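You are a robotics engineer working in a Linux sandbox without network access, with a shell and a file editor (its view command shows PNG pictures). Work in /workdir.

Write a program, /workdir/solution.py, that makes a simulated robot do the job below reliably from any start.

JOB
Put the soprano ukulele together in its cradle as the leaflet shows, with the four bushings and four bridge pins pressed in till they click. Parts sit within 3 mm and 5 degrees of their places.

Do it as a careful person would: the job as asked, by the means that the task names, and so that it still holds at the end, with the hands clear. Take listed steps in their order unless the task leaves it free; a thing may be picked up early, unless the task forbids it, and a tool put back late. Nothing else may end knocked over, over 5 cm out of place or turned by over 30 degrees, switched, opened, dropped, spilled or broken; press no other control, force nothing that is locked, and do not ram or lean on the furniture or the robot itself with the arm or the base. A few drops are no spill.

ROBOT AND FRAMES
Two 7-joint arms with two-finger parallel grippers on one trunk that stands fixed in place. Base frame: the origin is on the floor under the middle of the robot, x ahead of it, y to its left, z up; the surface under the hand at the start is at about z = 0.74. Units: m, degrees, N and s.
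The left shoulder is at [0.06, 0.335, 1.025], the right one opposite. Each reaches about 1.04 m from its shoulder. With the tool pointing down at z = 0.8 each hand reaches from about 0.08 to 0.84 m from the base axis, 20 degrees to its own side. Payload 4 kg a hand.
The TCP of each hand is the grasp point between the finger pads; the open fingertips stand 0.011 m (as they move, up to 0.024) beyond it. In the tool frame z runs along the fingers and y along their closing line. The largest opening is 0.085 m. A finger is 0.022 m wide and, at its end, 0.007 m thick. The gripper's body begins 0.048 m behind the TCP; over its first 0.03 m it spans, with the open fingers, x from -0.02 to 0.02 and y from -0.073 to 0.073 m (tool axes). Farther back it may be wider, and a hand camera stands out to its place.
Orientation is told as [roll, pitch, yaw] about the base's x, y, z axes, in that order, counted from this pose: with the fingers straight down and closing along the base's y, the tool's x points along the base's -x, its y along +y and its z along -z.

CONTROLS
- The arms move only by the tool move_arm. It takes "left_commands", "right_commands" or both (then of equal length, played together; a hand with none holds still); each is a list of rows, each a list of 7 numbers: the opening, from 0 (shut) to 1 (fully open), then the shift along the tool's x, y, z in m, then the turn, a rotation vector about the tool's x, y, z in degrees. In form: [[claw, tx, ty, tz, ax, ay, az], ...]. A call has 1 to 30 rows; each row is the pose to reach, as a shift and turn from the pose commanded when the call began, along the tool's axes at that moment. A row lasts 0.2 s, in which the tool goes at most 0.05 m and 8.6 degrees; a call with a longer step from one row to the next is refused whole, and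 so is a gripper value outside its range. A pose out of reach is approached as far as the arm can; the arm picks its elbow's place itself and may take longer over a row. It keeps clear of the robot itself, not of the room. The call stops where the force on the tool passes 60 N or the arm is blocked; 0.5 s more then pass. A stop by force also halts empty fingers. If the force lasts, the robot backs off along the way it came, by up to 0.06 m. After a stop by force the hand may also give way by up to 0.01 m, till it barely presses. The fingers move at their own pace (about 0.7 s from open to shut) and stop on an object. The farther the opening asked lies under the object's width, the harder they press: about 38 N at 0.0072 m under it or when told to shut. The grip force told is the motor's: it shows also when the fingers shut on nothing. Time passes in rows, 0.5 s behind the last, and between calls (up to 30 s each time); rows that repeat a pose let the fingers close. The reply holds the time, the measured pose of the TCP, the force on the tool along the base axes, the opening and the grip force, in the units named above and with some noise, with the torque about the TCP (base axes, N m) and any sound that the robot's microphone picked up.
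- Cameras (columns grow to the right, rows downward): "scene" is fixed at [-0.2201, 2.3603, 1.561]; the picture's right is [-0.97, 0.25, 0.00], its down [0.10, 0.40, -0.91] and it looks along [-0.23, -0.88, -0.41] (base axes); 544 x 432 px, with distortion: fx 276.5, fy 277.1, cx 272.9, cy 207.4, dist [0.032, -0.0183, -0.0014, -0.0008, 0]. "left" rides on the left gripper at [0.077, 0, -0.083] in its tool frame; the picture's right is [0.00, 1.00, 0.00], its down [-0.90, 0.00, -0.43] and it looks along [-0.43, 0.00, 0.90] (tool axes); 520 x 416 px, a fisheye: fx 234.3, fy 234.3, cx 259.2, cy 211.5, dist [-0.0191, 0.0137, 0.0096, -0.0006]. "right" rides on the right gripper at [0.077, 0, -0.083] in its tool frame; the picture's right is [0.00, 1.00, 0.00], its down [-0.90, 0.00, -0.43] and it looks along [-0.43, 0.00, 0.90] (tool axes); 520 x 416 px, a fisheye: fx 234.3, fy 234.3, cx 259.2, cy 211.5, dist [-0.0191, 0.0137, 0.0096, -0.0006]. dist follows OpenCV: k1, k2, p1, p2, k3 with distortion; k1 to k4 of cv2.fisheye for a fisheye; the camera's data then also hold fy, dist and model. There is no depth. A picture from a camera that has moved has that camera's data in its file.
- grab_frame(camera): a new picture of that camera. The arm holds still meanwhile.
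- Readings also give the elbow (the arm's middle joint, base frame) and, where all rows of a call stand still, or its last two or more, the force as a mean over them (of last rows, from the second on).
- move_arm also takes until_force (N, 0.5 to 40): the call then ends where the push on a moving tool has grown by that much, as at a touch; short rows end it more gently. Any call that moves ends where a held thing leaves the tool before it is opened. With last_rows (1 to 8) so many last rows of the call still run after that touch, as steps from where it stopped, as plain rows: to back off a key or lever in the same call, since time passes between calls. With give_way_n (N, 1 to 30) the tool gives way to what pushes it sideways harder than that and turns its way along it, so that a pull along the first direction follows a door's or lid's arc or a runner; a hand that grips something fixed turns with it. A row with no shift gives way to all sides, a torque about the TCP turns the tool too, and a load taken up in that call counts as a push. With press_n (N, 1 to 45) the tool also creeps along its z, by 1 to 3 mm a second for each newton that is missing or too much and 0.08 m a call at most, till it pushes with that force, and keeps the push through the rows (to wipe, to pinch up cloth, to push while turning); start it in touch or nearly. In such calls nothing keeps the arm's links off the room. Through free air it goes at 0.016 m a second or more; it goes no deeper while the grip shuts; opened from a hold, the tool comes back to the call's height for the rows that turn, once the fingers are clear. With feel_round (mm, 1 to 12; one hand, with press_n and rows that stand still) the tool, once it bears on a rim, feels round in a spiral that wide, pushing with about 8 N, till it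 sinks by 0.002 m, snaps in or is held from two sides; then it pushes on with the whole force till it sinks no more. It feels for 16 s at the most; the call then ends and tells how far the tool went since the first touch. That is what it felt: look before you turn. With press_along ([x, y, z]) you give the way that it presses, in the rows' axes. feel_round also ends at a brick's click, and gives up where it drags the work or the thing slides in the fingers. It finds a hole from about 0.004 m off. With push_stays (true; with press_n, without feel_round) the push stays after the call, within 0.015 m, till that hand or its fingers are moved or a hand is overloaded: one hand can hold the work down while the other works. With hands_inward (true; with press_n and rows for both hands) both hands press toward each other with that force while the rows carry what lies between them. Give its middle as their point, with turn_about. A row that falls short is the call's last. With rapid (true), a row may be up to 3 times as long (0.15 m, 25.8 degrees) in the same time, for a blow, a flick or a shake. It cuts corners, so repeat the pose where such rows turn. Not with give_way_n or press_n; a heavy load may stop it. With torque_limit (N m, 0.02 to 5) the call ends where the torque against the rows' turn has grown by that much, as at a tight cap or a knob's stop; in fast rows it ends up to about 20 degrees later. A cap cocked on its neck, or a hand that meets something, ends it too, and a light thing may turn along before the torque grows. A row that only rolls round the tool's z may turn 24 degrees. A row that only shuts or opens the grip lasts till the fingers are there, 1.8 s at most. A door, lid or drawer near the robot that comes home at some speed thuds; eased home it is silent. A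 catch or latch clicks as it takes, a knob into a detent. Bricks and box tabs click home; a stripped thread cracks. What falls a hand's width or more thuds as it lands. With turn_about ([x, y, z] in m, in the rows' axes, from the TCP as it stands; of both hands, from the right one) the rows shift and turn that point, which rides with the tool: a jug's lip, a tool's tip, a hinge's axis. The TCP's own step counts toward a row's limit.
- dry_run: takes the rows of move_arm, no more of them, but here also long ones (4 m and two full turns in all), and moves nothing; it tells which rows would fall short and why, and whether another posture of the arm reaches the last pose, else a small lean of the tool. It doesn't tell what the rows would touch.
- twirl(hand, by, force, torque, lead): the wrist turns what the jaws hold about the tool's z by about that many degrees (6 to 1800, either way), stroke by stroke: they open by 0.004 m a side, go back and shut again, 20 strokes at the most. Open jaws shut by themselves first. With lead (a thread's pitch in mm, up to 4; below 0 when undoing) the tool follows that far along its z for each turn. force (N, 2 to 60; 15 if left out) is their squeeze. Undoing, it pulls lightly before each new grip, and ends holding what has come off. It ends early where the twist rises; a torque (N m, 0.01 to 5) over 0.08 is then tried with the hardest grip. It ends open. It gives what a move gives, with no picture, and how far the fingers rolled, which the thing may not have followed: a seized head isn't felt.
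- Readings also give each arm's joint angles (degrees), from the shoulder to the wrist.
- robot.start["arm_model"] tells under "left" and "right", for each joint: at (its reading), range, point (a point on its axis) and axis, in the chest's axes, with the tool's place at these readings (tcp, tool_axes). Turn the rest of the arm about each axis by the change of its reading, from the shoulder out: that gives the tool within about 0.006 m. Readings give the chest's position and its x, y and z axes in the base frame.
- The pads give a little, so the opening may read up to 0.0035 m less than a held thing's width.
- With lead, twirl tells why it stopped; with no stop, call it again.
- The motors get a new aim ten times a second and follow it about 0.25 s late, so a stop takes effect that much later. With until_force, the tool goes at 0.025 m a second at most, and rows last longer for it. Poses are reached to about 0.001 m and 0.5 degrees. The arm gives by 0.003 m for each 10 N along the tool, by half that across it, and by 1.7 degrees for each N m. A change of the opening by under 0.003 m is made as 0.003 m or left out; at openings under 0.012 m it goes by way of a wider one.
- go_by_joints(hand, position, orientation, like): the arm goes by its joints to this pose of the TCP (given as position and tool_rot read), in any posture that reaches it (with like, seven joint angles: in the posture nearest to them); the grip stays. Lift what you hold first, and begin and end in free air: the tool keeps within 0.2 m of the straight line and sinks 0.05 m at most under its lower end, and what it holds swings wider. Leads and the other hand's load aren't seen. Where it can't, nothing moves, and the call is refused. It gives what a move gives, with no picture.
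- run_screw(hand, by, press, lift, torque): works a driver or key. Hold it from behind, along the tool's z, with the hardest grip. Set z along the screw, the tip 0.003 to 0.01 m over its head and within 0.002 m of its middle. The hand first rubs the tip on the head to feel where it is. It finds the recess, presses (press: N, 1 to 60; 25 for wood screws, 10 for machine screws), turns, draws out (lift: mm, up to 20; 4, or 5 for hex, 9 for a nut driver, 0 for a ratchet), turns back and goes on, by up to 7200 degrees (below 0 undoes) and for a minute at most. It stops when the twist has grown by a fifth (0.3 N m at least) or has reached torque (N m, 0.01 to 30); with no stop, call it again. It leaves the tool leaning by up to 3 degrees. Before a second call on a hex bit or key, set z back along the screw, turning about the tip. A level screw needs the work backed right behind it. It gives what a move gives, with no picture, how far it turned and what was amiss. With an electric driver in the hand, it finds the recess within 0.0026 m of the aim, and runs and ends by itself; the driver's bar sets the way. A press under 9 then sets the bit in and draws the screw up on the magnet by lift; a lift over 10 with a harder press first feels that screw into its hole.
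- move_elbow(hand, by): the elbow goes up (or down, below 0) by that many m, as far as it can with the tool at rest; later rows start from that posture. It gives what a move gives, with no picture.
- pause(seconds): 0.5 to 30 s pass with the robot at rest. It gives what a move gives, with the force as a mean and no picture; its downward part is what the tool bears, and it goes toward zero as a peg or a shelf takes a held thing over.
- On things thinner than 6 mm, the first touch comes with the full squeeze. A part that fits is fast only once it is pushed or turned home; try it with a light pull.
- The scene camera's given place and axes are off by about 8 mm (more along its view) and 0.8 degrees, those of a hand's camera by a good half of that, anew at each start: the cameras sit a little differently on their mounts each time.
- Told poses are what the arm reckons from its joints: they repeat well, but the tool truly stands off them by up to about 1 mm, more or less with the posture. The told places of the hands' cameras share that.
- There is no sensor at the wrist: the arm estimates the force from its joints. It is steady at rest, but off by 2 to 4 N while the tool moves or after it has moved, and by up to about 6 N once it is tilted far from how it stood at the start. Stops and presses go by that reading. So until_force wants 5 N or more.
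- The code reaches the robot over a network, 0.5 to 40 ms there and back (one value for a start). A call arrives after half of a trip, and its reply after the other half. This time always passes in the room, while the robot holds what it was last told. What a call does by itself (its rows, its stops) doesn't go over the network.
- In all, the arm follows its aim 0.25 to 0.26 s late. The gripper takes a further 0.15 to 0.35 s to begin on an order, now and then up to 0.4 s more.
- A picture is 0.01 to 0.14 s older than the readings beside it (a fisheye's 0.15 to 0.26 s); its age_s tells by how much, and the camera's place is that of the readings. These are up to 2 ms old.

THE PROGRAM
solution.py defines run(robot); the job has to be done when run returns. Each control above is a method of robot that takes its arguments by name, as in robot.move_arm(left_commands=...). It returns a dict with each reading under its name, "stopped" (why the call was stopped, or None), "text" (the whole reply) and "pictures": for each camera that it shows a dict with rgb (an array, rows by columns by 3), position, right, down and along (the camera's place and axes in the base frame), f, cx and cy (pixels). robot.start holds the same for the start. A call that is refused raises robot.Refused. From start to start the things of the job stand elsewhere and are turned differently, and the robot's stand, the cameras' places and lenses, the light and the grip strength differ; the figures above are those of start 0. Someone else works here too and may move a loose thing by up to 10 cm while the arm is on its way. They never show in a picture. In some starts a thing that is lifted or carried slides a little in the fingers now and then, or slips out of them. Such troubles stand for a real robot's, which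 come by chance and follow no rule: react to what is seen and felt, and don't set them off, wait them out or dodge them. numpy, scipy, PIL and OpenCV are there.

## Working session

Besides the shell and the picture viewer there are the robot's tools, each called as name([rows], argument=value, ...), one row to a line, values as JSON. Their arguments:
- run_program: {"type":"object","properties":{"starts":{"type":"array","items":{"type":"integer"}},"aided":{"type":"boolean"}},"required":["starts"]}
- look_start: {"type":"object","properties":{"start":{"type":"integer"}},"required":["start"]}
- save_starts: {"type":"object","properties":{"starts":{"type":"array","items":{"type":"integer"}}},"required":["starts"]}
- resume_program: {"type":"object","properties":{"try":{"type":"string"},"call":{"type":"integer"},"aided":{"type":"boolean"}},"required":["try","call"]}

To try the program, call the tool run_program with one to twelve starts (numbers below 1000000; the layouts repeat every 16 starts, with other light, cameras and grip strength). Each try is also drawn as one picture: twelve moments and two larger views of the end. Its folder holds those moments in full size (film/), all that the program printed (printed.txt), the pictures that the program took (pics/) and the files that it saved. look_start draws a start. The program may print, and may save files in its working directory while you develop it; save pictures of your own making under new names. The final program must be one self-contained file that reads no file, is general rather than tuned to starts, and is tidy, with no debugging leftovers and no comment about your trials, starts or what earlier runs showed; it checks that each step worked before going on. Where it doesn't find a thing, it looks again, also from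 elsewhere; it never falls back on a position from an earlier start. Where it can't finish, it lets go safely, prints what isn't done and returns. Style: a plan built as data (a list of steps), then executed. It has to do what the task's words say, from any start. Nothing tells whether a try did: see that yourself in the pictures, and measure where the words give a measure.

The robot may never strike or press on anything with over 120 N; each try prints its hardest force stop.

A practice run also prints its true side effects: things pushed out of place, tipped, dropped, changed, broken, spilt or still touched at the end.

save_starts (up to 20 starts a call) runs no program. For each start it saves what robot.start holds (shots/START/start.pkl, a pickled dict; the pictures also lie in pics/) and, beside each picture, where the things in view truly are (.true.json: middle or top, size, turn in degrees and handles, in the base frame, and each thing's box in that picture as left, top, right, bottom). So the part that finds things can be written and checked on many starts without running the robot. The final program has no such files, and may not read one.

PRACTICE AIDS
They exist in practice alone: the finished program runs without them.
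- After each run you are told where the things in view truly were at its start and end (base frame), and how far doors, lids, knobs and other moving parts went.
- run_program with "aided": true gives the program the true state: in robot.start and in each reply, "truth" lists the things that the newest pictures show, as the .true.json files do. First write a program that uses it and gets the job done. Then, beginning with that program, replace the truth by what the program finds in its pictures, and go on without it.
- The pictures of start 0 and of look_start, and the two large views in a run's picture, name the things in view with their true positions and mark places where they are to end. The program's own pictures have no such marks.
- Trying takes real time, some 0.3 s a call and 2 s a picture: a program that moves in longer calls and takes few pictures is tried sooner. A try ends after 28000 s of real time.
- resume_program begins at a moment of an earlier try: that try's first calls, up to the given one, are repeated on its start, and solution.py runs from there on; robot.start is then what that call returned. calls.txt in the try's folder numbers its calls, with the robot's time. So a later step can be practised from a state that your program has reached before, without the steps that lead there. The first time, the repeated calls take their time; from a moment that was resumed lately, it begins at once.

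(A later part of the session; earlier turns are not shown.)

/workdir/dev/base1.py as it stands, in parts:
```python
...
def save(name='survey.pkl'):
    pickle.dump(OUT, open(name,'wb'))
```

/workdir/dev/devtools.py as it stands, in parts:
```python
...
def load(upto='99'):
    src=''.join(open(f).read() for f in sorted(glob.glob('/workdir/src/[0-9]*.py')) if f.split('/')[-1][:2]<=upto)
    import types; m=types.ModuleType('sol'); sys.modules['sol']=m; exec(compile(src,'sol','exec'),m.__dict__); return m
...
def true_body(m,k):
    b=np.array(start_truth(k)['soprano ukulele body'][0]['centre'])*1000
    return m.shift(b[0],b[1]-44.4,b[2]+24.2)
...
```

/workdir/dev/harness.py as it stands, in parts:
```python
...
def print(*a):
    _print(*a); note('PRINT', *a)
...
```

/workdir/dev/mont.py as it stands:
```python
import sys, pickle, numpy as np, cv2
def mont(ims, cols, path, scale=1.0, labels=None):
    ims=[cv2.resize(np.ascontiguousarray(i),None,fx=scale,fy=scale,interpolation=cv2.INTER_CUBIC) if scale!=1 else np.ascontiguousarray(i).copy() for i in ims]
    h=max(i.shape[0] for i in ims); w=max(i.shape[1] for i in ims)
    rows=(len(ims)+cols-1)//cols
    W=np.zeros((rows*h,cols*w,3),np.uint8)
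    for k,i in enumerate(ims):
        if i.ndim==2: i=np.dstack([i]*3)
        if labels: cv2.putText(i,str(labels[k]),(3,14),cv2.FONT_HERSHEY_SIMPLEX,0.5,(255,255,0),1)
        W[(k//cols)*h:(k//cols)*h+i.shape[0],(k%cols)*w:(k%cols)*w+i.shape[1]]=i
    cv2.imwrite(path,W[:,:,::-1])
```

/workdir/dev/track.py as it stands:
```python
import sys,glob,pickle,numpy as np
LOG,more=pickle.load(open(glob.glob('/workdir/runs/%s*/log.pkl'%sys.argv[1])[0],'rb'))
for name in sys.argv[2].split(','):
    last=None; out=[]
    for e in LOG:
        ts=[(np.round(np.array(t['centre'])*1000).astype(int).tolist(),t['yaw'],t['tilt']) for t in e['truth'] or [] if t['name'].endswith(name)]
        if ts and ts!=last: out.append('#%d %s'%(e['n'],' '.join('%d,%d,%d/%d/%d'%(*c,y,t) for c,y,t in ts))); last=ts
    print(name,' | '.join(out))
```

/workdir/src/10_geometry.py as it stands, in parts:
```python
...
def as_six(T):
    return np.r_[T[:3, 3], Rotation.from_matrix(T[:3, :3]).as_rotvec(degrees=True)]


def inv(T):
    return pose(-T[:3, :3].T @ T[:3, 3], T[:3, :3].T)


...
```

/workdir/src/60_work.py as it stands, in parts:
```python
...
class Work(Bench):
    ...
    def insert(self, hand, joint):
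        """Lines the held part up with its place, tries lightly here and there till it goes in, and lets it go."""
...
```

```bash
cd /workdir && awk '/step 18/,/step 19/' runs/039_start2/notes.txt | cut -c1-190 | grep -v -E "poised|again" | head -44;  for s in 3 6 11; do python3 dev/track.py 039_start$s "ukulele body,bridge" | cut -c1-420; grep -E "base bridge" runs/039_start$s/notes.txt | awk '{printf("%s:%s ", $1, $NF)} END {print ""}'; done
```

```text
 550  800.3 ==== step 18 fit pin 3 real 522
 550  800.3 BELIEF pin [ -10. -118.  -53.] yaw -98 sure 0.38 truth ((20, 113, 6), (227, 0)) #94
 550  800.3 PRINT The pin: there is no room for the fingers beside it.
 550  800.3 TROUBLE [   8.68  114.37   62.37 -127.54  126.6    -1.33]
 558  816.0 SEARCH ['pin [-63. -44. -53.] yaw 48 sure 0.31'] truth {(21, 113, 6): (227, 0), (8, 113, 6): (205, 1), (-70, 306, -63): (193, 83), (24, 123, 11): (233, 52)} #96 real 9
 558  816.0 BELIEF pin [-63. -44. -53.] yaw 48 sure 0.31 truth ((8, 113, 6), (205, 1)) #96
 558  816.0 PRINT The pin: there is no room for the fingers beside it.
 558  816.0 TROUBLE [   7.99  -79.3    69.81   -0.   -179.79    0.13]
 566  836.2 SEARCH ['pin [ 31. 159. -53.] yaw -90 sure 0.29'] truth {(21, 113, 6): (227, 0), (8, 113, 6): (205, 1), (-70, 306, -63): (193, 83), (24, 123, 11): (233, 52)} #98 real 11
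 566  836.2 BELIEF pin [ 31. 159. -53.] yaw -90 sure 0.29 truth ((24, 123, 11), (233, 52)) #98
 566  836.2 PRINT The pin: there is no room for the fingers beside it.
 566  836.2 TROUBLE [ -23.15  -18.49   70.06   -0.   -179.91    0.02]
 574  857.1 SEARCH ['pin [ 23. 125.  13.] yaw 29 sure 0.34'] truth {(21, 113, 6): (227, 0), (8, 113, 6): (205, 1), (-70, 306, -63): (193, 83), (24, 123, 11): (233, 52)} #100 real 13
 577  863.7 examine pin [ 0.03  0.09 -0.12 -0.    0.12  0.02] [0.68] #101
 577  863.7 BELIEF pin [ 23. 125.  12.] yaw 33 sure 0.51 truth ((24, 123, 11), (233, 52)) #101
 581  870.9 floor -0.44 [-0.8 -1.2  3.5]
 583  873.4 grip 0.00 -0.54
 583  873.4 PRINT The pin: the fingers closed on nothing.
 583  873.4 TROUBLE [ 26.92 127.32  32.77 -49.92 172.84   0.04]
 592  890.6 SEARCH ['pin [ 24. 147.   3.] yaw 60 sure 0.49'] truth {(20, 112, 7): (228, 1), (7, 113, 6): (205, 0), (-70, 306, -63): (193, 83), (24, 146, 5): (-30, 90)} #103 real 9
 595  896.9 examine pin [-0.04  0.13  0.01 -0.   -0.4  -0.04] [0.85] #104
 595  896.9 BELIEF pin [ 24. 147.   2.] yaw 60 sure 0.54 truth ((24, 146, 5), (-30, 90)) #104
 599  904.5 floor 1.35 [-1.9 -2.7  4.9]
 601  906.8 grip 24.80 -0.04
 611  923.6 examine pin [-0.02  0.09 -0.04  0.02 -0.43 -0.05] [0.73] #105
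 611  923.6 BELIEF pin [110. 181. -53.] yaw 60 sure 0.48 truth ((110, 179, -50), (-30, 90)) #105
 615  930.3 floor 1.42 [-3.7 -1.7  1.3]
 617  932.8 grip 6.80 0.40
 624  943.4 hold pin [-1.1  -0.33 -0.04 -0.03 -9.59  0.96] [0.55 0.56] #107
 627  946.3 hold pin [-1.1  -0.35 -0.04 -0.04 -9.96  0.86] [0.57 0.57 0.39] #108
 627  946.3 base bridge [-0.62 -0.82  0.9   0.01 -0.01 -0.27] [0.67 0.74 0.75] #108
 632  952.8 lowered 0 0.80 0 14.09 [-1.1 -1.1  0.1] [14.11 -0.17  0.12  0.19  0.14  0.18]
 639  961.6 lowered 0.00 1.70 0 13.99 [ 0.3 -2.3 -2. ] [13.97  0.3   0.67 -0.01  0.54  0.13]
 646  970.2 lowered -0.00 -0.10 0 14.09 [-0.6 -1.3 -0.7] [14.09  0.34  0.38  0.3   0.4  -0.02]
 653  978.6 lowered -0.78 1.25 0 14.09 [-1.1 -0.5  1.1] [14.08 -0.04  0.59 -0.11  0.25  0.21]
 659  986.3 lowered 0.78 0.35 0 14.29 [-1.5  0.6  1.3] [14.3   0.05  0.13 -0.1   0.18 -0.09]
 666  994.8 lowered -0.78 0.35 0 14.09 [1.1 0.2 0.4] [14.11  0.47 -0.15  0.09  0.35  0.2 ]
 671 1001.4 lowered 0.78 1.25 0 14.19 [-0.5  0.  -0.3] [14.18 -0.08  0.64 -0.11  0.34  0.16]
 677 1007.2 hold pin [ -1.12  -0.27  -0.02   0.04 -10.35   0.94] [0.55 0.53] #110
 683 1012.9 hold pin [ -1.08  -0.35  -0.05  -0.05 -10.42   0.71] [0.54 0.51 0.42] #111
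 683 1012.9 base bridge [-0.09  0.59  1.05  0.02  0.03  0.35] [0.63 0.68 0.81] #111
 685 1016.6 lowered 0 0.80 0 13.73 [-0.3 -2.1 -1.6] [13.71  0.15  0.68 -0.36  0.69 -0.06]
 692 1025.1 lowered 1.30 0.80 0 14.13 [-0.8 -0.6 -1. ] [14.1  -0.24  0.87 -0.06  0.01  0.1 ]
 699 1033.6 lowered -1.30 0.80 0 14.03 [-0.7 -1.2  0.1] [13.98  0.39  1.06  0.44  0.07 -0.09]
ukulele body #0 583,105,784/-90/0 | #20 583,106,784/-90/0 | #79 583,106,784/-89/0 | #81 583,106,784/-90/0 | #102 584,106,784/-90/0 | #105 584,99,784/-91/0 | #114 585,99,784/-92/0
bridge #0 720,300,765/-90/0 | #61 526,170,841/-90/0 | #62 586,168,824/-90/0 | #63 582,168,824/-90/0 | #64 583,169,812/-90/0 | #71 582,169,812/-90/0 | #77 582,170,812/-90/0 | #79 582,169,812/-90/0 | #81 583,169,812/-90/0 | #83 582,169,812/-90/0 | #89 582,169,812/-89/0 | #95 582,169,812/-90/0 | #97 583,169,812/-90/0 | #102 584,170,812/-90/0 | #105 585,161,812/-91/0 | #110 585,162,812/-91/0 | #112 586,162,812/-91/0 | #1
386:#69 391:#70 404:#72 426:#76 441:#78 457:#80 473:#82 507:#88 520:#90 548:#94 562:#96 610:#101 622:#103 666:#108 668:#109 682:#111 698:#113 749:#120 764:#122 
ukulele body #0 583,55,784/-90/0 | #59 583,56,784/-90/0 | #69 583,55,784/-90/0 | #81 583,56,784/-90/0 | #83 582,55,784/-90/0 | #91 582,55,784/-89/0 | #93 583,55,784/-90/0 | #100 584,55,784/-90/0 | #109 584,55,784/-91/0
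bridge #0 720,250,765/-90/0 | #61 524,119,841/-90/0 | #62 584,118,825/-90/0 | #63 583,118,812/-90/0 | #69 583,118,812/-89/0 | #75 582,118,812/-89/0 | #77 583,119,812/-90/0 | #81 582,119,812/-90/0 | #83 582,117,812/-90/0 | #91 582,118,812/-89/0 | #93 584,118,812/-90/0 | #109 586,118,812/-91/0 | #117 586,118,812/-92/0 | #127 586,118,812/-91/0 | #136 585,119,812/-91/0
363:#68 379:#70 399:#74 414:#76 442:#80 479:#82 495:#84 529:#90 567:#92 617:#99 641:#101 688:#106 703:#108 737:#114 749:#116 789:#124 794:#125 796:#126 845:#129 893:#133 907:#135 
ukulele body #0 583,105,784/-90/0 | #43 583,106,784/-90/0 | #93 584,106,784/-90/0
bridge #0 720,300,765/-90/0 | #61 520,168,840/-90/0 | #62 581,167,826/-90/0 | #63 583,169,812/-90/0 | #69 583,169,812/-89/0 | #75 583,169,812/-90/0 | #86 584,170,812/-90/0 | #102 585,170,812/-91/0
379:#68 410:#70 429:#74 444:#76 528:#85 543:#87 587:#92 602:#94 646:#99 660:#101 
```

```bash
cd /workdir && python3 -c "
from PIL import Image
im=Image.open('runs/039_start3/film.png'); print(im.size)
w,h=im.size; im.crop((0,int(h*0.55),w,h)).save('v/a.png')"; grep -l "leant" runs/*/notes.txt
```

```text
(1280, 1000)
runs/032_start6/notes.txt
runs/039_start6/notes.txt
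```

View /workdir/v/a.png

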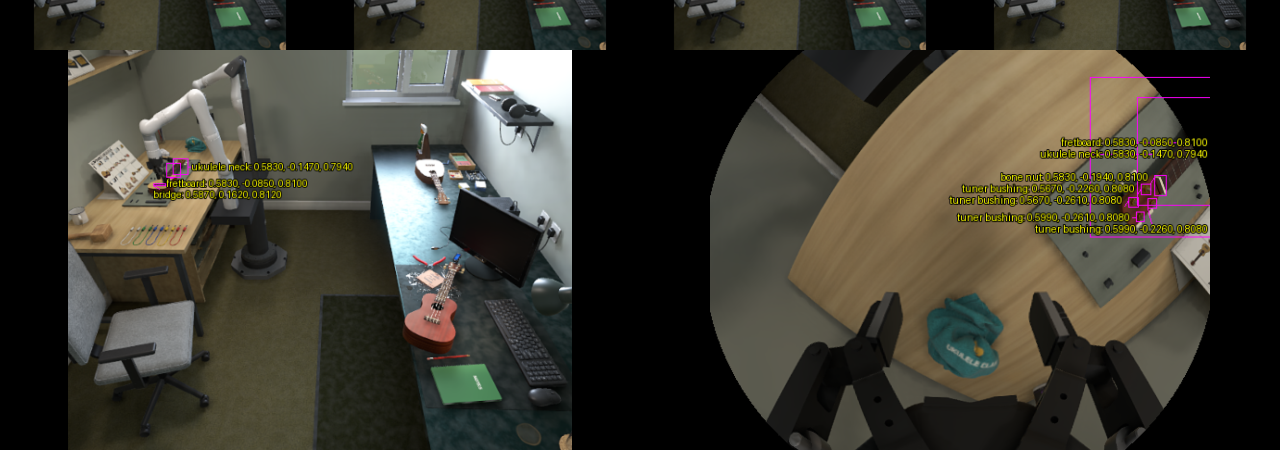

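```bash
cd /workdir && awk '/step 16/,/step 18/' runs/039_start7/notes.txt | cut -c1-190 | grep -v -E "poised|again|SEARCH" | head -44; grep leant runs/032_start6/notes.txt | cut -c1-150 | head -3
```

```text
 490  666.0 ==== step 16 fit pin 1 real 418
 493  672.3 examine pin [-0.01  0.02  0.   -0.   -0.09 -0.01] [0.84] #80
 493  672.3 BELIEF pin [-141.  162.  -66.] yaw 112 sure 0.61 truth ((-140, 163, -62), (225, 83)) #80
 496  677.7 PRINT The pin: something is in the way of the fingers.
 496  677.7 TROUBLE [-125.11  167.63  -41.7  -176.79  -33.66   -0.31]
 508  702.8 examine pin [-0.11  0.12  0.04  0.02 -0.81 -0.1 ] [0.6] #83
 508  702.8 BELIEF pin [ 58. 280. -52.] yaw 92 sure 0.47 truth ((58, 280, -49), (206, 83)) #83
 512  710.0 floor 2.60 [-1.4 -0.6  5.7]
 514  712.2 grip 7.30 0.10
 521  723.3 hold pin [ 0.27 -0.02 -0.    0.   -4.05  0.04] [0.45 0.51] #85
 527  728.8 hold pin [ 0.3   0.    0.   -0.03 -3.14 -0.79] [0.38 0.45 0.39] #86
 527  728.8 base bridge [ 0.13 -1.22  1.86  0.01  0.01  0.37] [0.71 0.78 0.45] #86
 532  735.2 lowered 0 0.80 0 11.01 [-1.5 -1.2  4.6] [10.97 -0.58 -0.9  -0.38  0.21  0.02]
 542  747.1 base bridge [ 0.54  1.32  1.38 -0.01  0.   -0.46] [0.81 0.77] #88
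 545  752.0 touch 6.74 0.00 [ 0.8 -0.2  0.8]
 546  757.9    > heard: snap
 546  757.9 pushed 26 0.44 0.00 [0.3 0.4 1.8] 24.60 True
 548  759.9 ==== step 17 fit pin 2 real 484
 551  766.7 examine pin [-0.03  0.07 -0.    0.01 -0.26 -0.03] [0.85] #89
 551  766.7 BELIEF pin [-19. 337. -66.] yaw -5 sure 0.59 truth ((-20, 338, -62), (242, 83)) #89
 554  772.5 PRINT The pin: something is in the way of the fingers.
 554  772.5 TROUBLE [ -20.81  321.56  -41.7  -121.4   132.8     0.11]
 566  801.2 examine pin [-0.04  0.1   0.02  0.03 -0.4  -0.05] [0.84] #92
 566  801.2 BELIEF pin [-145.   91.  -66.] yaw 93 sure 0.56 truth ((-145, 92, -62), (2, 90)) #92
 569  806.9 PRINT The pin: something is in the way of the fingers.
 569  806.9 TROUBLE [-129.06   90.93  -41.5  -179.86   -4.18    0.32]
 581  828.6 examine pin [-2.73 -0.48  3.87 -0.    0.51  0.06] [0.1] #95
 581  828.6 BELIEF pin [-67. -38. -53.] yaw -141 sure 0.29 truth ((-145, 92, -62), (2, 90)) #95
 581  828.6 PRINT The pin: it is not where it was seen.
 581  828.6 TROUBLE [-20.77 -31.05  35.84 -14.27 179.35  -0.21]
 593  857.2 examine pin [-0.01  0.05  0.01  0.01 -0.14 -0.02] [0.7] #98
 593  857.2 BELIEF pin [-18. 297. -66.] yaw 78 sure 0.53 truth ((-19, 298, -62), (169, 90)) #98
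 596  863.4 PRINT The pin: something is in the way of the fingers.
 596  863.4 TROUBLE [ -18.82  302.96  -42.   -130.63  123.83    0.  ]
 608  887.6 examine pin [-0.01  0.06 -0.    0.01 -0.05 -0.01] [0.9] #101
 608  887.6 BELIEF pin [-19. 336. -66.] yaw -5 sure 0.68 truth ((-20, 338, -62), (242, 83)) #101
 612  894.7 grip 24.90 2.20
 622  910.0 examine pin [ 0.02  0.04 -0.02  0.03  0.08  0.01] [0.87] #102
 622  910.0 BELIEF pin [-20. 351. -66.] yaw -5 sure 0.64 truth ((-21, 352, -62), (241, 83)) #102
 625  915.5 PRINT The pin: something is in the way of the fingers.
 625  915.5 TROUBLE [ -20.6   335.16  -41.6  -121.68  132.64    0.  ]
 637  941.5 examine pin [0.05 0.07 0.03 0.   0.34 0.05] [0.87] #105
 637  941.5 BELIEF pin [-144.   90.  -66.] yaw 92 sure 0.57 truth ((-145, 92, -62), (2, 90)) #105
 641  948.2 grip 24.90 2.38
 599  823.2    > the left upper arm leant on something, up to 19 N
 601  824.6    > the left upper arm leant on something, up to 19 N
 603  826.1    > the left upper arm leant on something, up to 47 N hardest press of base, trunk or arm so far: 47 N
```

```bash
cd /workdir && python3 - <<'E'
import pickle,glob,numpy as np,sys
sys.path.insert(0,'dev')
from devtools import *
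m=load()
for f in sorted(glob.glob('runs/03[269]*/state_07.pkl')):
    d=pickle.load(open(f,'rb')); k=int(f.split('start')[1].split('/')[0]); T=true_body(m,k)
    print(f.split('/')[1].ljust(12),m.as_six(m.inv(T)@d['board'])[[0,1,2,5]],*[m.as_six(m.inv(h['told_mount'])@h['mount']) for h in d['hands'].values()],*[h['offset'].round(1) for h in d['hands'].values()])
E
grep -h -E "base (body|neck)|floor|astride" runs/039_start7/notes.txt | cut -c1-100 | head -24
```

```text
032_start10  [0.09 0.86 0.49 0.11] [ 1.48 -3.24  1.58  0.23  0.64 -0.05] [ 0.32  1.62 -4.66 -0.2  -0.05 -0.29] [ 0.9 -0.4 -0.5] [0.2 0.2 0.7]
032_start11  [-1.62  0.89  0.09  0.21] [ 1.24  2.56 -5.3  -0.12  0.45  0.1 ] [ 4.8   0.51 -0.94  0.68  0.45 -0.2 ] [ 0.2  0.6 -0.6] [-0.3 -0.1  0.3]
032_start4   [-1.07  0.21  1.32  0.11] [ 0.28 -0.64  1.86  0.14  0.07 -0.87] [ 3.86  2.   -0.34  0.2  -0.04 -0.36] [-0.8  0.9  0.1] [-0.2 -0.6  1.1]
032_start5   [-0.91  0.4   0.04  0.19] [-1.84  1.36  3.01  0.03  0.33 -0.12] [-3.81  0.47 11.26 -0.07  0.13  0.06] [-0.2  0.5  0.2] [-0.3 -0.2  0.4]
032_start6   [ 0.54  0.42  0.07 -0.11] [ 0.89  0.51 -1.3   0.27  0.24 -0.42] [ 8.27  2.06 -2.67 -0.12 -0.11  0.22] [-0.1 -0.6  0.1] [0.3 0.1 0.1]
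032_start7   [-0.7   0.79 -1.26  0.07] [-0.3   4.49  3.08 -0.02  0.28 -0.05] [6.71 0.57 3.66 0.08 0.21 0.01] [ 0.9 -0.5 -0.1] [ 0.3  0.4 -0.3]
032_start8   [-1.47  0.8  -0.29  0.17] [-0.92  0.23  0.39 -0.42  0.06 -0.15] [-1.16  7.49 -1.5  -0.62  0.48 -0.01] [ 0.3  0.9 -0.9] [-0.5  0.2  0.3]
032_start9   [ 0.63  0.1  -0.8  -0.12] [-1.19 -3.62  1.65  0.27  0.43 -0.13] [-0.52 -1.23 -2.35  0.52 -0.04 -0.33] [ 0.9 -0.5  0. ] [0.1 0.4 0. ]
036_start0   [-0.16  0.76 -0.16  0.01] [ 0.12  1.02 -1.27  0.13  0.07  0.05] [-2.25 -2.44 -7.15  0.08  0.17 -0.07] [0.6 0.6 0.3] [-0.3  0.3  0. ]
036_start12  [-0.46  0.77 -0.17  0.03] [-2.74  0.52  6.95  0.4  -0.01  0.39] [ 2.77  3.59 -4.24 -0.47 -0.24 -0.24] [0.6 0.8 0.2] [-0.4  0.3  0.3]
036_start13  [-0.87  0.38 -0.93  0.14] [ 1.08  3.46  6.41 -0.31  0.46 -0.41] [-7.98 -2.57  2.21  0.25  0.21 -0.33] [-0.3  0.7 -0.9] [-0.4 -0.2  0.3]
036_start14  [ 0.45  0.7   0.32 -0.1 ] [ 3.49  3.43  2.87  0.36  0.49 -0.26] [-1.04  2.9   0.75  0.16  0.48 -0.26] [ 0.7 -0.   0.5] [-0.   0.3  0.2]
036_start15  [ 0.23 -0.   -0.34 -0.13] [-0.47  1.63 -0.08  0.28  0.33 -0.03] [ 2.35 -0.26  6.47 -0.34 -0.12  0.2 ] [-1.  -0.2  0.3] [ 0.1 -0.4 -0.8]
036_start5   [-1.07  0.63 -0.24  0.27] [-1.9   0.99  3.2  -0.    0.35 -0.2 ] [-3.69  0.55 11.4  -0.03  0.1  -0.03] [-0.3  0.3 -0.2] [-0.3 -0.2 -0.1]
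036_start8   [-1.38  0.81 -0.59  0.11] [-0.64  0.15  0.09 -0.45 -0.01 -0.11] [-0.96  7.19 -1.31 -0.66  0.44  0.  ] [ 0.2  0.8 -0.4] [-0.4  0.1 -0.1]
036_start9   [ 0.57  0.04 -1.26 -0.14] [-0.69 -4.56  2.71  0.12  0.22  0.04] [-0.46 -1.73 -2.05  0.45 -0.08 -0.32] [ 0.9 -0.7 -1.4] [ 0.1  0.4 -0.5]
039_start1   [-0.28  0.8   0.21  0.01] [ 0.36  1.79 -0.99  0.15  0.21  0.17] [ 0.23  0.81 -8.51  0.21 -0.26  0.69] [ 0.8  0.2 -0.2] [-0.1  0.2 -0. ]
039_start10  [ 0.15  1.07 -0.83 -0.02] [ 1.53 -3.18  1.73  0.27  0.64 -0.05] [ 0.71  0.65 -3.47 -0.3  -0.14 -0.19] [ 0.8 -0.3 -0.6] [ 0.1  0.5 -0.6]
039_start11  [-1.8   0.89 -0.15  0.33] [ 1.49  3.56 -6.15  0.02  0.38  0.15] [ 4.8   0.25 -1.05  0.61  0.45 -0.33] [0.1 0.6 0.4] [-0.3  0.1  0.2]
039_start2   [-0.65  1.02 -1.72  0.18] [ 6.5   2.56  1.79 -0.38  0.69  0.22] [-0.11 -2.85  5.8  -0.04 -0.22 -0.14] [-0.4  0.7 -0.9] [-0.3  0.  -1.8]
039_start3   [ 0.08 -0.17 -0.2   0.12] [ 3.31 -0.81  5.86 -0.41  0.4   0.34] [-3.76 -2.13 -3.98 -0.08 -0.06 -0.14] [-0.8 -0.4 -0.2] [ 0.3 -0.5  0.2]
039_start4   [-1.04  0.36  0.67  0.02] [ 0.41 -1.24  2.32  0.01 -0.01 -0.89] [ 3.9   2.07  0.28  0.29 -0.06 -0.3 ] [-1.   0.8 -0.3] [-0.5 -0.5  0.5]
039_start6   [ 0.57  0.33  0.61 -0.17] [ 1.05  0.25 -1.25  0.16  0.27 -0.56] [ 8.01  2.71 -3.37 -0.05 -0.07  0.3 ] [-0.2 -0.7 -0. ] [ 0.3 -0.1  0.9]
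039_start7   [-0.76  0.87 -2.79  0.04] [-0.32  3.34  3.14 -0.3   0.31 -0.15] [ 6.71 -0.29  4.62 -0.1   0.16  0.07] [ 0.7 -0.6 -0.3] [ 0.2  0.4 -0.4]
  89  151.7 base body [ 0.19 -0.16  0.15 -0.   -0.    0.03] [1.   0.12] #21
 103  170.7 base body [ 0.71  0.03  0.27 -0.09  0.01  0.27] [1.   0.88] #23
 125  203.6 base neck [ 0.98 -0.87  0.32  0.02 -0.   -0.18] [0.83 0.24] #27
 136  214.8 base neck [-0.29 -1.17  0.   -0.   -0.   -0.05] [0.38 0.  ] #29
 147  228.8 base neck [ 0.29  0.06  0.   -0.    0.    0.04] [0.37 0.  ] #31
 188  290.5 base neck [-1.43  3.03  1.18 -0.   -0.01  0.09] [0.91 0.62] #39
 193  294.7 base neck [-0.13 -0.03  0.89 -0.01  0.02  0.11] [0.89 0.54] #40
 217  322.6 base neck [ 0.29 -0.09  0.03 -0.02 -0.01 -0.13] [0.74 0.87] #42
 236  347.0 base neck [ 0.1   0.06  0.99 -0.02 -0.03 -0.07] [0.73 0.61] #46
 246  358.6 base neck [ 0.32 -0.07 -0.03 -0.   -0.02 -0.06] [0.65 0.71] #48
 250  364.6 astride 3.01 6.80 [ 1.   0.4 -0.4] 0.10
 275  398.5 base neck [-0.18 -0.84  0.62 -0.01  0.    0.41] [0.94 0.6 ] #52
 287  412.0 base neck [-0.32  0.09 -0.01 -0.01  0.03  0.07] [0.56 0.95] #54
 291  417.7 astride 3.83 5.50 [ 0.4 -1.6  0.1] 2.30
 316  454.7 base neck [ 0.26  0.34  0.32 -0.02  0.01 -0.13] [0.77 0.65] #58
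 328  467.8 base neck [ 0.16 -0.28  0.04 -0.   -0.01 -0.1 ] [0.65 0.78] #60
 332  473.4 astride 3.71 5.50 [1.9 0.2 1.9] 2.10
 359  513.2 base neck [ 0.03  0.11  0.25  0.   -0.01  0.25] [0.9  0.69] #64
 371  526.8 base neck [-0.06 -0.22 -0.01  0.    0.   -0.06] [0.61 0.93] #66
 375  532.6 astride 2.94 6.80 [ 0.8 -1.3  1.2] 0.10
 399  570.8 base body [ 1.42 -1.25  2.18 -0.02 -0.03  0.17] [0.85 0.74] #70
 404  574.8 base body [-0.03 -0.05  1.87 -0.04 -0.    0.03] [0.89 0.71] #71
 414  585.2 base body [-0.08 -0.35 -0.01 -0.03 -0.01 -0.  ] [0.77 0.88] #73
 512  710.0 floor 2.60 [-1.4 -0.6  5.7]
```

```bash
cd /workdir && for f in $(grep -l "slipped out" runs/*/notes.txt); do grep -A1 "slipped out" $f | grep -v "^--" | awk -v f=$(basename $(dirname $f)) '/slipped/{n=$1; p=$5} /TROUBLE/{print f, n, p, $4,$5,$6,$7}'; done; ls -d runs/0{26,27,28,29,3}* | wc -l;  grep -B8 -A3 "slipped out" runs/039_start1/notes.txt | cut -c1-200; awk '$1>=112 && $1<=124' runs/039_start1/trace.txt | cut -c1-150
```

```text
029_start0 125 nut: [ 142.02 -426.01 -1.84
029_start0 148 nut: [ 1.09 -249.56 52.76
032_start11 461 pin: [ -58.55 176.82 80.07
032_start7 196 bushing: [ -75.59 -280.88 60.73
035_start4 471 pin: [ -44.38 200.78 80.23
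037_start15 903 bridge: [ -61.76 99.96 33.73
039_start1 102 fretboard: [ 30.73 -51.91 39.5
039_start11 481 pin: [-29.33 212.76 59.04 78.12
039_start4 382 saddle: [-22.86 199.95 -5.43 179.7
039_start7 160 nut: [ 141.54 -425.34 -3.62
39
  88  132.8 base body [ 0.21 -0.05  0.14 -0.05  0.03  0.21] [1. 1.] #21
  88  132.8 inspect neck [-0.41  0.34  1.13  0.52  0.13 -0.34] [0.89 0.98] #21
  88  132.8 misfit 1.30 -0.04 0.64
  88  132.8 ==== step 8 fit the fretboard real 94
  94  145.0 examine fretboard [-0.17  0.08 -0.54  0.18 -0.07 -0.23] [0.89] #22
  97  148.4 examine fretboard [ 0.09 -0.   -0.22  0.01 -0.08  0.01] [0.89 0.89] #23
 100  153.8 grip 40.50 0.42
 102  157.6    > stopped in row 9 (left hand): the held thing left the tool; the commanded pose is now the measured one
 102  157.6 PRINT The fretboard: it slipped out of the fingers.
 102  157.6 TROUBLE [  30.73  -51.91   39.5   123.74 -123.68   20.64]
 111  172.9 SEARCH ['fretboard [ 97. -19. -54.] yaw -6 sure 0.49'] truth {(97, -19, -53): (-6, 0)} #25 real 7
 111  172.9 BELIEF fretboard [ 97. -19. -54.] yaw -6 sure 0.49 truth ((97, -19, -53), (-6, 0)) #25
 112  175.9 move_ l rows 2 open 85.0  | pos [653.6  10.6 878.2] rot [-0.1  0.   0.2] gap 85.3 grip 0 F [-1.   0.9 -0.1] elb 1228 j [ 22  61 -22  39  1
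 113  177.0 move_ l rows 3 open 85.0  | pos [654.4  10.9 904.1] rot [-0.1  0.   0.2] gap 85.3 grip 0 F [-0.7 -0.4 -2. ] elb 1233 j [ 22  61 -22  35  1
 114  182.9 move_ l rows 26 open 85.0  | pos [645.3  -8.1 878.3] rot [  0.   -0.2 180. ] gap 85.3 grip 0 F [-1.2 -0.2 -0.8] elb 1233 j [ 32  60   9  3
 115  184.2 move_ l rows 4 open 85.0  | pos [645.8  -7.7 878. ] rot [  0.   -0.2 179.9] gap 85.3 grip 0 F [-0.2 -1.1 -0.3] elb 1232 j [ 32  60   9  38
 117  190.2 move_ l rows 26 open 85.0  | pos [678.   57.7 878.6] rot [ 0.1  0.  -0.2] gap 85.3 grip 0 F [-1.4 -0.4 -1. ] elb 1226 j [ 18  62 -22  38  
 118  191.5 move_ l rows 4 open 85.0  | pos [678.2  58.  878.8] rot [ 0.2  0.  -0.1] gap 85.3 grip 0 F [-1.1 -0.6 -1.6] elb 1226 j [ 18  62 -22  38  2
 120  194.5 move_ l rows 2 open 85.0  | pos [678.2  58.  878.8] rot [ 0.2  0.  -0.1] gap 85.3 grip 0 F [-1.1 -0.6 -1.6] elb 1226 j [ 18  62 -22  38  2
 121  195.6 move_ l rows 3 open 85.0  | pos [678.3  58.4 903.7] rot [ 0.1  0.  -0.1] gap 85.3 grip 0 F [ 0.2 -0.2 -1. ] elb 1230 j [ 18  61 -22  35  2
 122  201.5 move_ l rows 26 open 85.0  | pos [645.8  -7.2 879.1] rot [   0.     0.  -179.8] gap 85.3 grip 0 F [-1.3  0.7  0.2] elb 1234 j [ 32  60   7
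 123  202.8 move_ l rows 4 open 85.0  | pos [645.8  -7.3 879.1] rot [   0.     0.  -179.9] gap 85.3 grip 0 F [-1.2  0.6  0.1] elb 1234 j [ 32  60   7 
```

```bash
cd /workdir && awk '$1>=622 && $1<=668' runs/039_start3/notes.txt | cut -c1-200; python3 dev/track.py 039_start10 "ukulele body,workboard" | cut -c1-400;  python3 dev/track.py 039_start3 "workboard" | cut -c1-400
```

```text
 622  913.6 base bridge [ 0.97  0.23  0.05  0.    0.01 -0.73] [0.75 0.65] #103
 625  919.3 touch 6.09 0.00 [-1.7  0.1  1.2]
 626  925.0    > heard: snap
 626  925.0 pushed 26 -0.61 0.00 [-1.2  0.9  2.6] 33.10 True
 628  927.0 ==== step 19 fit pin 4 real 639
 631  936.0 examine pin [ 0.02  0.08  0.01  0.01  0.01 -0.  ] [0.92] #104
 631  936.0 BELIEF pin [ 21. 128.   3.] yaw 117 sure 0.69 truth ((22, 130, 3), (27, 90)) #104
 635  942.8 floor -0.13 [-2.2  0.2  4.8]
 637  945.3 grip 10.40 -0.43
 647  961.8 examine pin [ 0.   -0.01 -0.01 -0.01  0.02  0.  ] [0.88] #105
 647  961.8 BELIEF pin [106. 175. -52.] yaw 134 sure 0.58 truth ((108, 176, -52), (69, 83)) #105
 651  969.0 floor 0.17 [-0.3  0.5  4.2]
 653  971.5 grip 6.80 -0.10
 660  984.2 hold pin [ 0.21 -0.6  -0.    0.03 -2.9  -0.01] [0.6  0.57] #107
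 666  990.1 hold pin [ 0.14 -0.46 -0.01  0.02 -2.69  0.46] [0.6  0.57 0.49] #108
 666  990.1 base bridge [ 0.64 -8.06  0.31  0.01 -0.01 -0.38] [0.73 0.71 0.42] #108
 668  992.0 hold pin [ 0.12 -0.37 -0.01  0.02 -2.77  0.4 ] [0.6  0.59 0.44] #109
 668  992.0 base bridge [ 0.1  -0.1   0.23  0.01 -0.01 -0.25] [0.79 0.74 0.53] #109
ukulele body #0 583,105,784/-90/0 | #100 582,105,784/-89/0 | #102 583,105,784/-89/0 | #109 582,104,784/-89/0 | #111 584,104,784/-90/0 | #119 583,104,784/-90/0 | #121 584,104,784/-90/0 | #128 583,104,784/-90/0 | #132 584,98,784/-90/0
workboard #0 635,-30,767/-90/0
workboard #0 635,-30,767/-90/0
```

```bash
cd /workdir && awk '$1>=636 && $1<=646' runs/039_start3/trace.txt | cut -c1-140; n=$(grep -n "#132" runs/039_start10/notes.txt | head -1 | cut -d: -f1); sed -n "$((n-10)),$((n+1))p" runs/039_start10/notes.txt | cut -c1-170
```

```text
 636  943.7 move_ l rows 2 open 30.3  | pos [603.  198.7 831.8] rot [  0.1   0.1 -77.5] gap 29.9 grip 0 F [-1.1  0.4 -0.1] elb 1296 j [ 34  
 637  945.3 move_ l rows 2 open 0.0  | pos [603.  198.6 831.9] rot [  0.1   0.1 -77.5] gap 10.4 grip 43 F [-0.7  0.8  0. ] elb 1296 j [ 34  
 638  946.6 move_ l rows 4 open 0.0 {'until_force': 12} | pos [602.7 198.5 844. ] rot [  0.1   0.1 -77.5] gap 10.4 grip 43 F [-0.3  0.3 -0.7
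 639  948.5 move_ l rows 6 open 0.0  | pos [693.5 250.7 825.7] rot [  0.1   0.  -77.6] gap 10.4 grip 43 F [-0.9  1.   0.7] elb 1236 j [ 22  
 640  950.0 move_ l rows 5 open 0.0  | pos [692.5 250.8 786.4] rot [  0.1   0.1 -77.5] gap 10.4 grip 43 F [-0.6  0.7  0.5] elb 1220 j [ 22  
 641  952.5 move_ l rows 8 open 0.0 {'until_force': 6} | pos [694.3 251.5 777. ] rot [  0.1   0.1 -77.5] gap 10.4 grip 42 F [-0.5  0.1  1.2]
 642  953.8 move_ l rows 2 open 20.4  | pos [694.3 251.5 777. ] rot [  0.1   0.1 -77.5] gap 20.9 grip 0 F [-1.2  0.3  0.4] elb 1214 j [ 22  
 643  955.0 move_ l rows 3 open 20.4  | pos [694.5 251.5 801.8] rot [  0.1   0.1 -77.5] gap 20.9 grip 0 F [-1.6  0.  -1.2] elb 1226 j [ 22  
 644  957.3 move_ l rows 2 open 20.4  | pos [694.4 251.2 863.3] rot [  0.1   0.1 -77.5] gap 20.9 grip 0 F [ 0.3  0.2 -1.5] elb 1251 j [ 22  
 645  960.0 move_ l rows 11 open 19.0  | pos [657.2 220.6 862.8] rot [   0.     0.1 -152.9] gap 18.0 grip 0 F [0.2 0.9 0.6] elb 1292 j [ 21 
 646  961.8 move_ l rows 6 open 19.0  | pos [655.9 221.6 812.6] rot [  -0.1    0.  -152.3] gap 18.0 grip 0 F [ 0.  -0.5  0.7] elb 1273 j [ 2
1017 1398.5 ==== step 19 fit pin 4 real 954
1020 1402.9 examine pin [ 0.03 -0.03  0.25  0.    0.27  0.03] [0.3] #128
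1020 1402.9 BELIEF pin [-23. 193. -45.] yaw 91 sure 0.42 truth ((12, 126, 4), (26, 90)) #128
1020 1402.9 PRINT The pin: it is not where it was seen.
1020 1402.9 TROUBLE [ -23.83  258.44   11.1  -128.29  126.05   -0.21]
1029 1418.6 SEARCH ['pin [ 12. 126.   4.] yaw 119 sure 0.42'] truth {(20, 111, 5): (176, 0), (-6, 111, 5): (100, 1), (12, 126, 4): (26, 90), (7, 111, 5): (167, 0)} #130 r
1033 1432.0 examine pin [0.02 0.08 0.01 0.01 0.03 0.01] [0.87] #131
1033 1432.0 BELIEF pin [ 12. 126.   2.] yaw 118 sure 0.63 truth ((12, 126, 4), (26, 90)) #131
1037 1438.8 floor 0.82 [-3.6 -1.2  6.2]
1039 1441.7 grip 10.40 -0.03
1049 1457.3 examine pin [-0.02 -0.03  0.   -0.01 -0.1  -0.01] [0.92] #132
1049 1457.3 BELIEF pin [106. 175. -53.] yaw 130 sure 0.68 truth ((107, 175, -51), (63, 83)) #132
```

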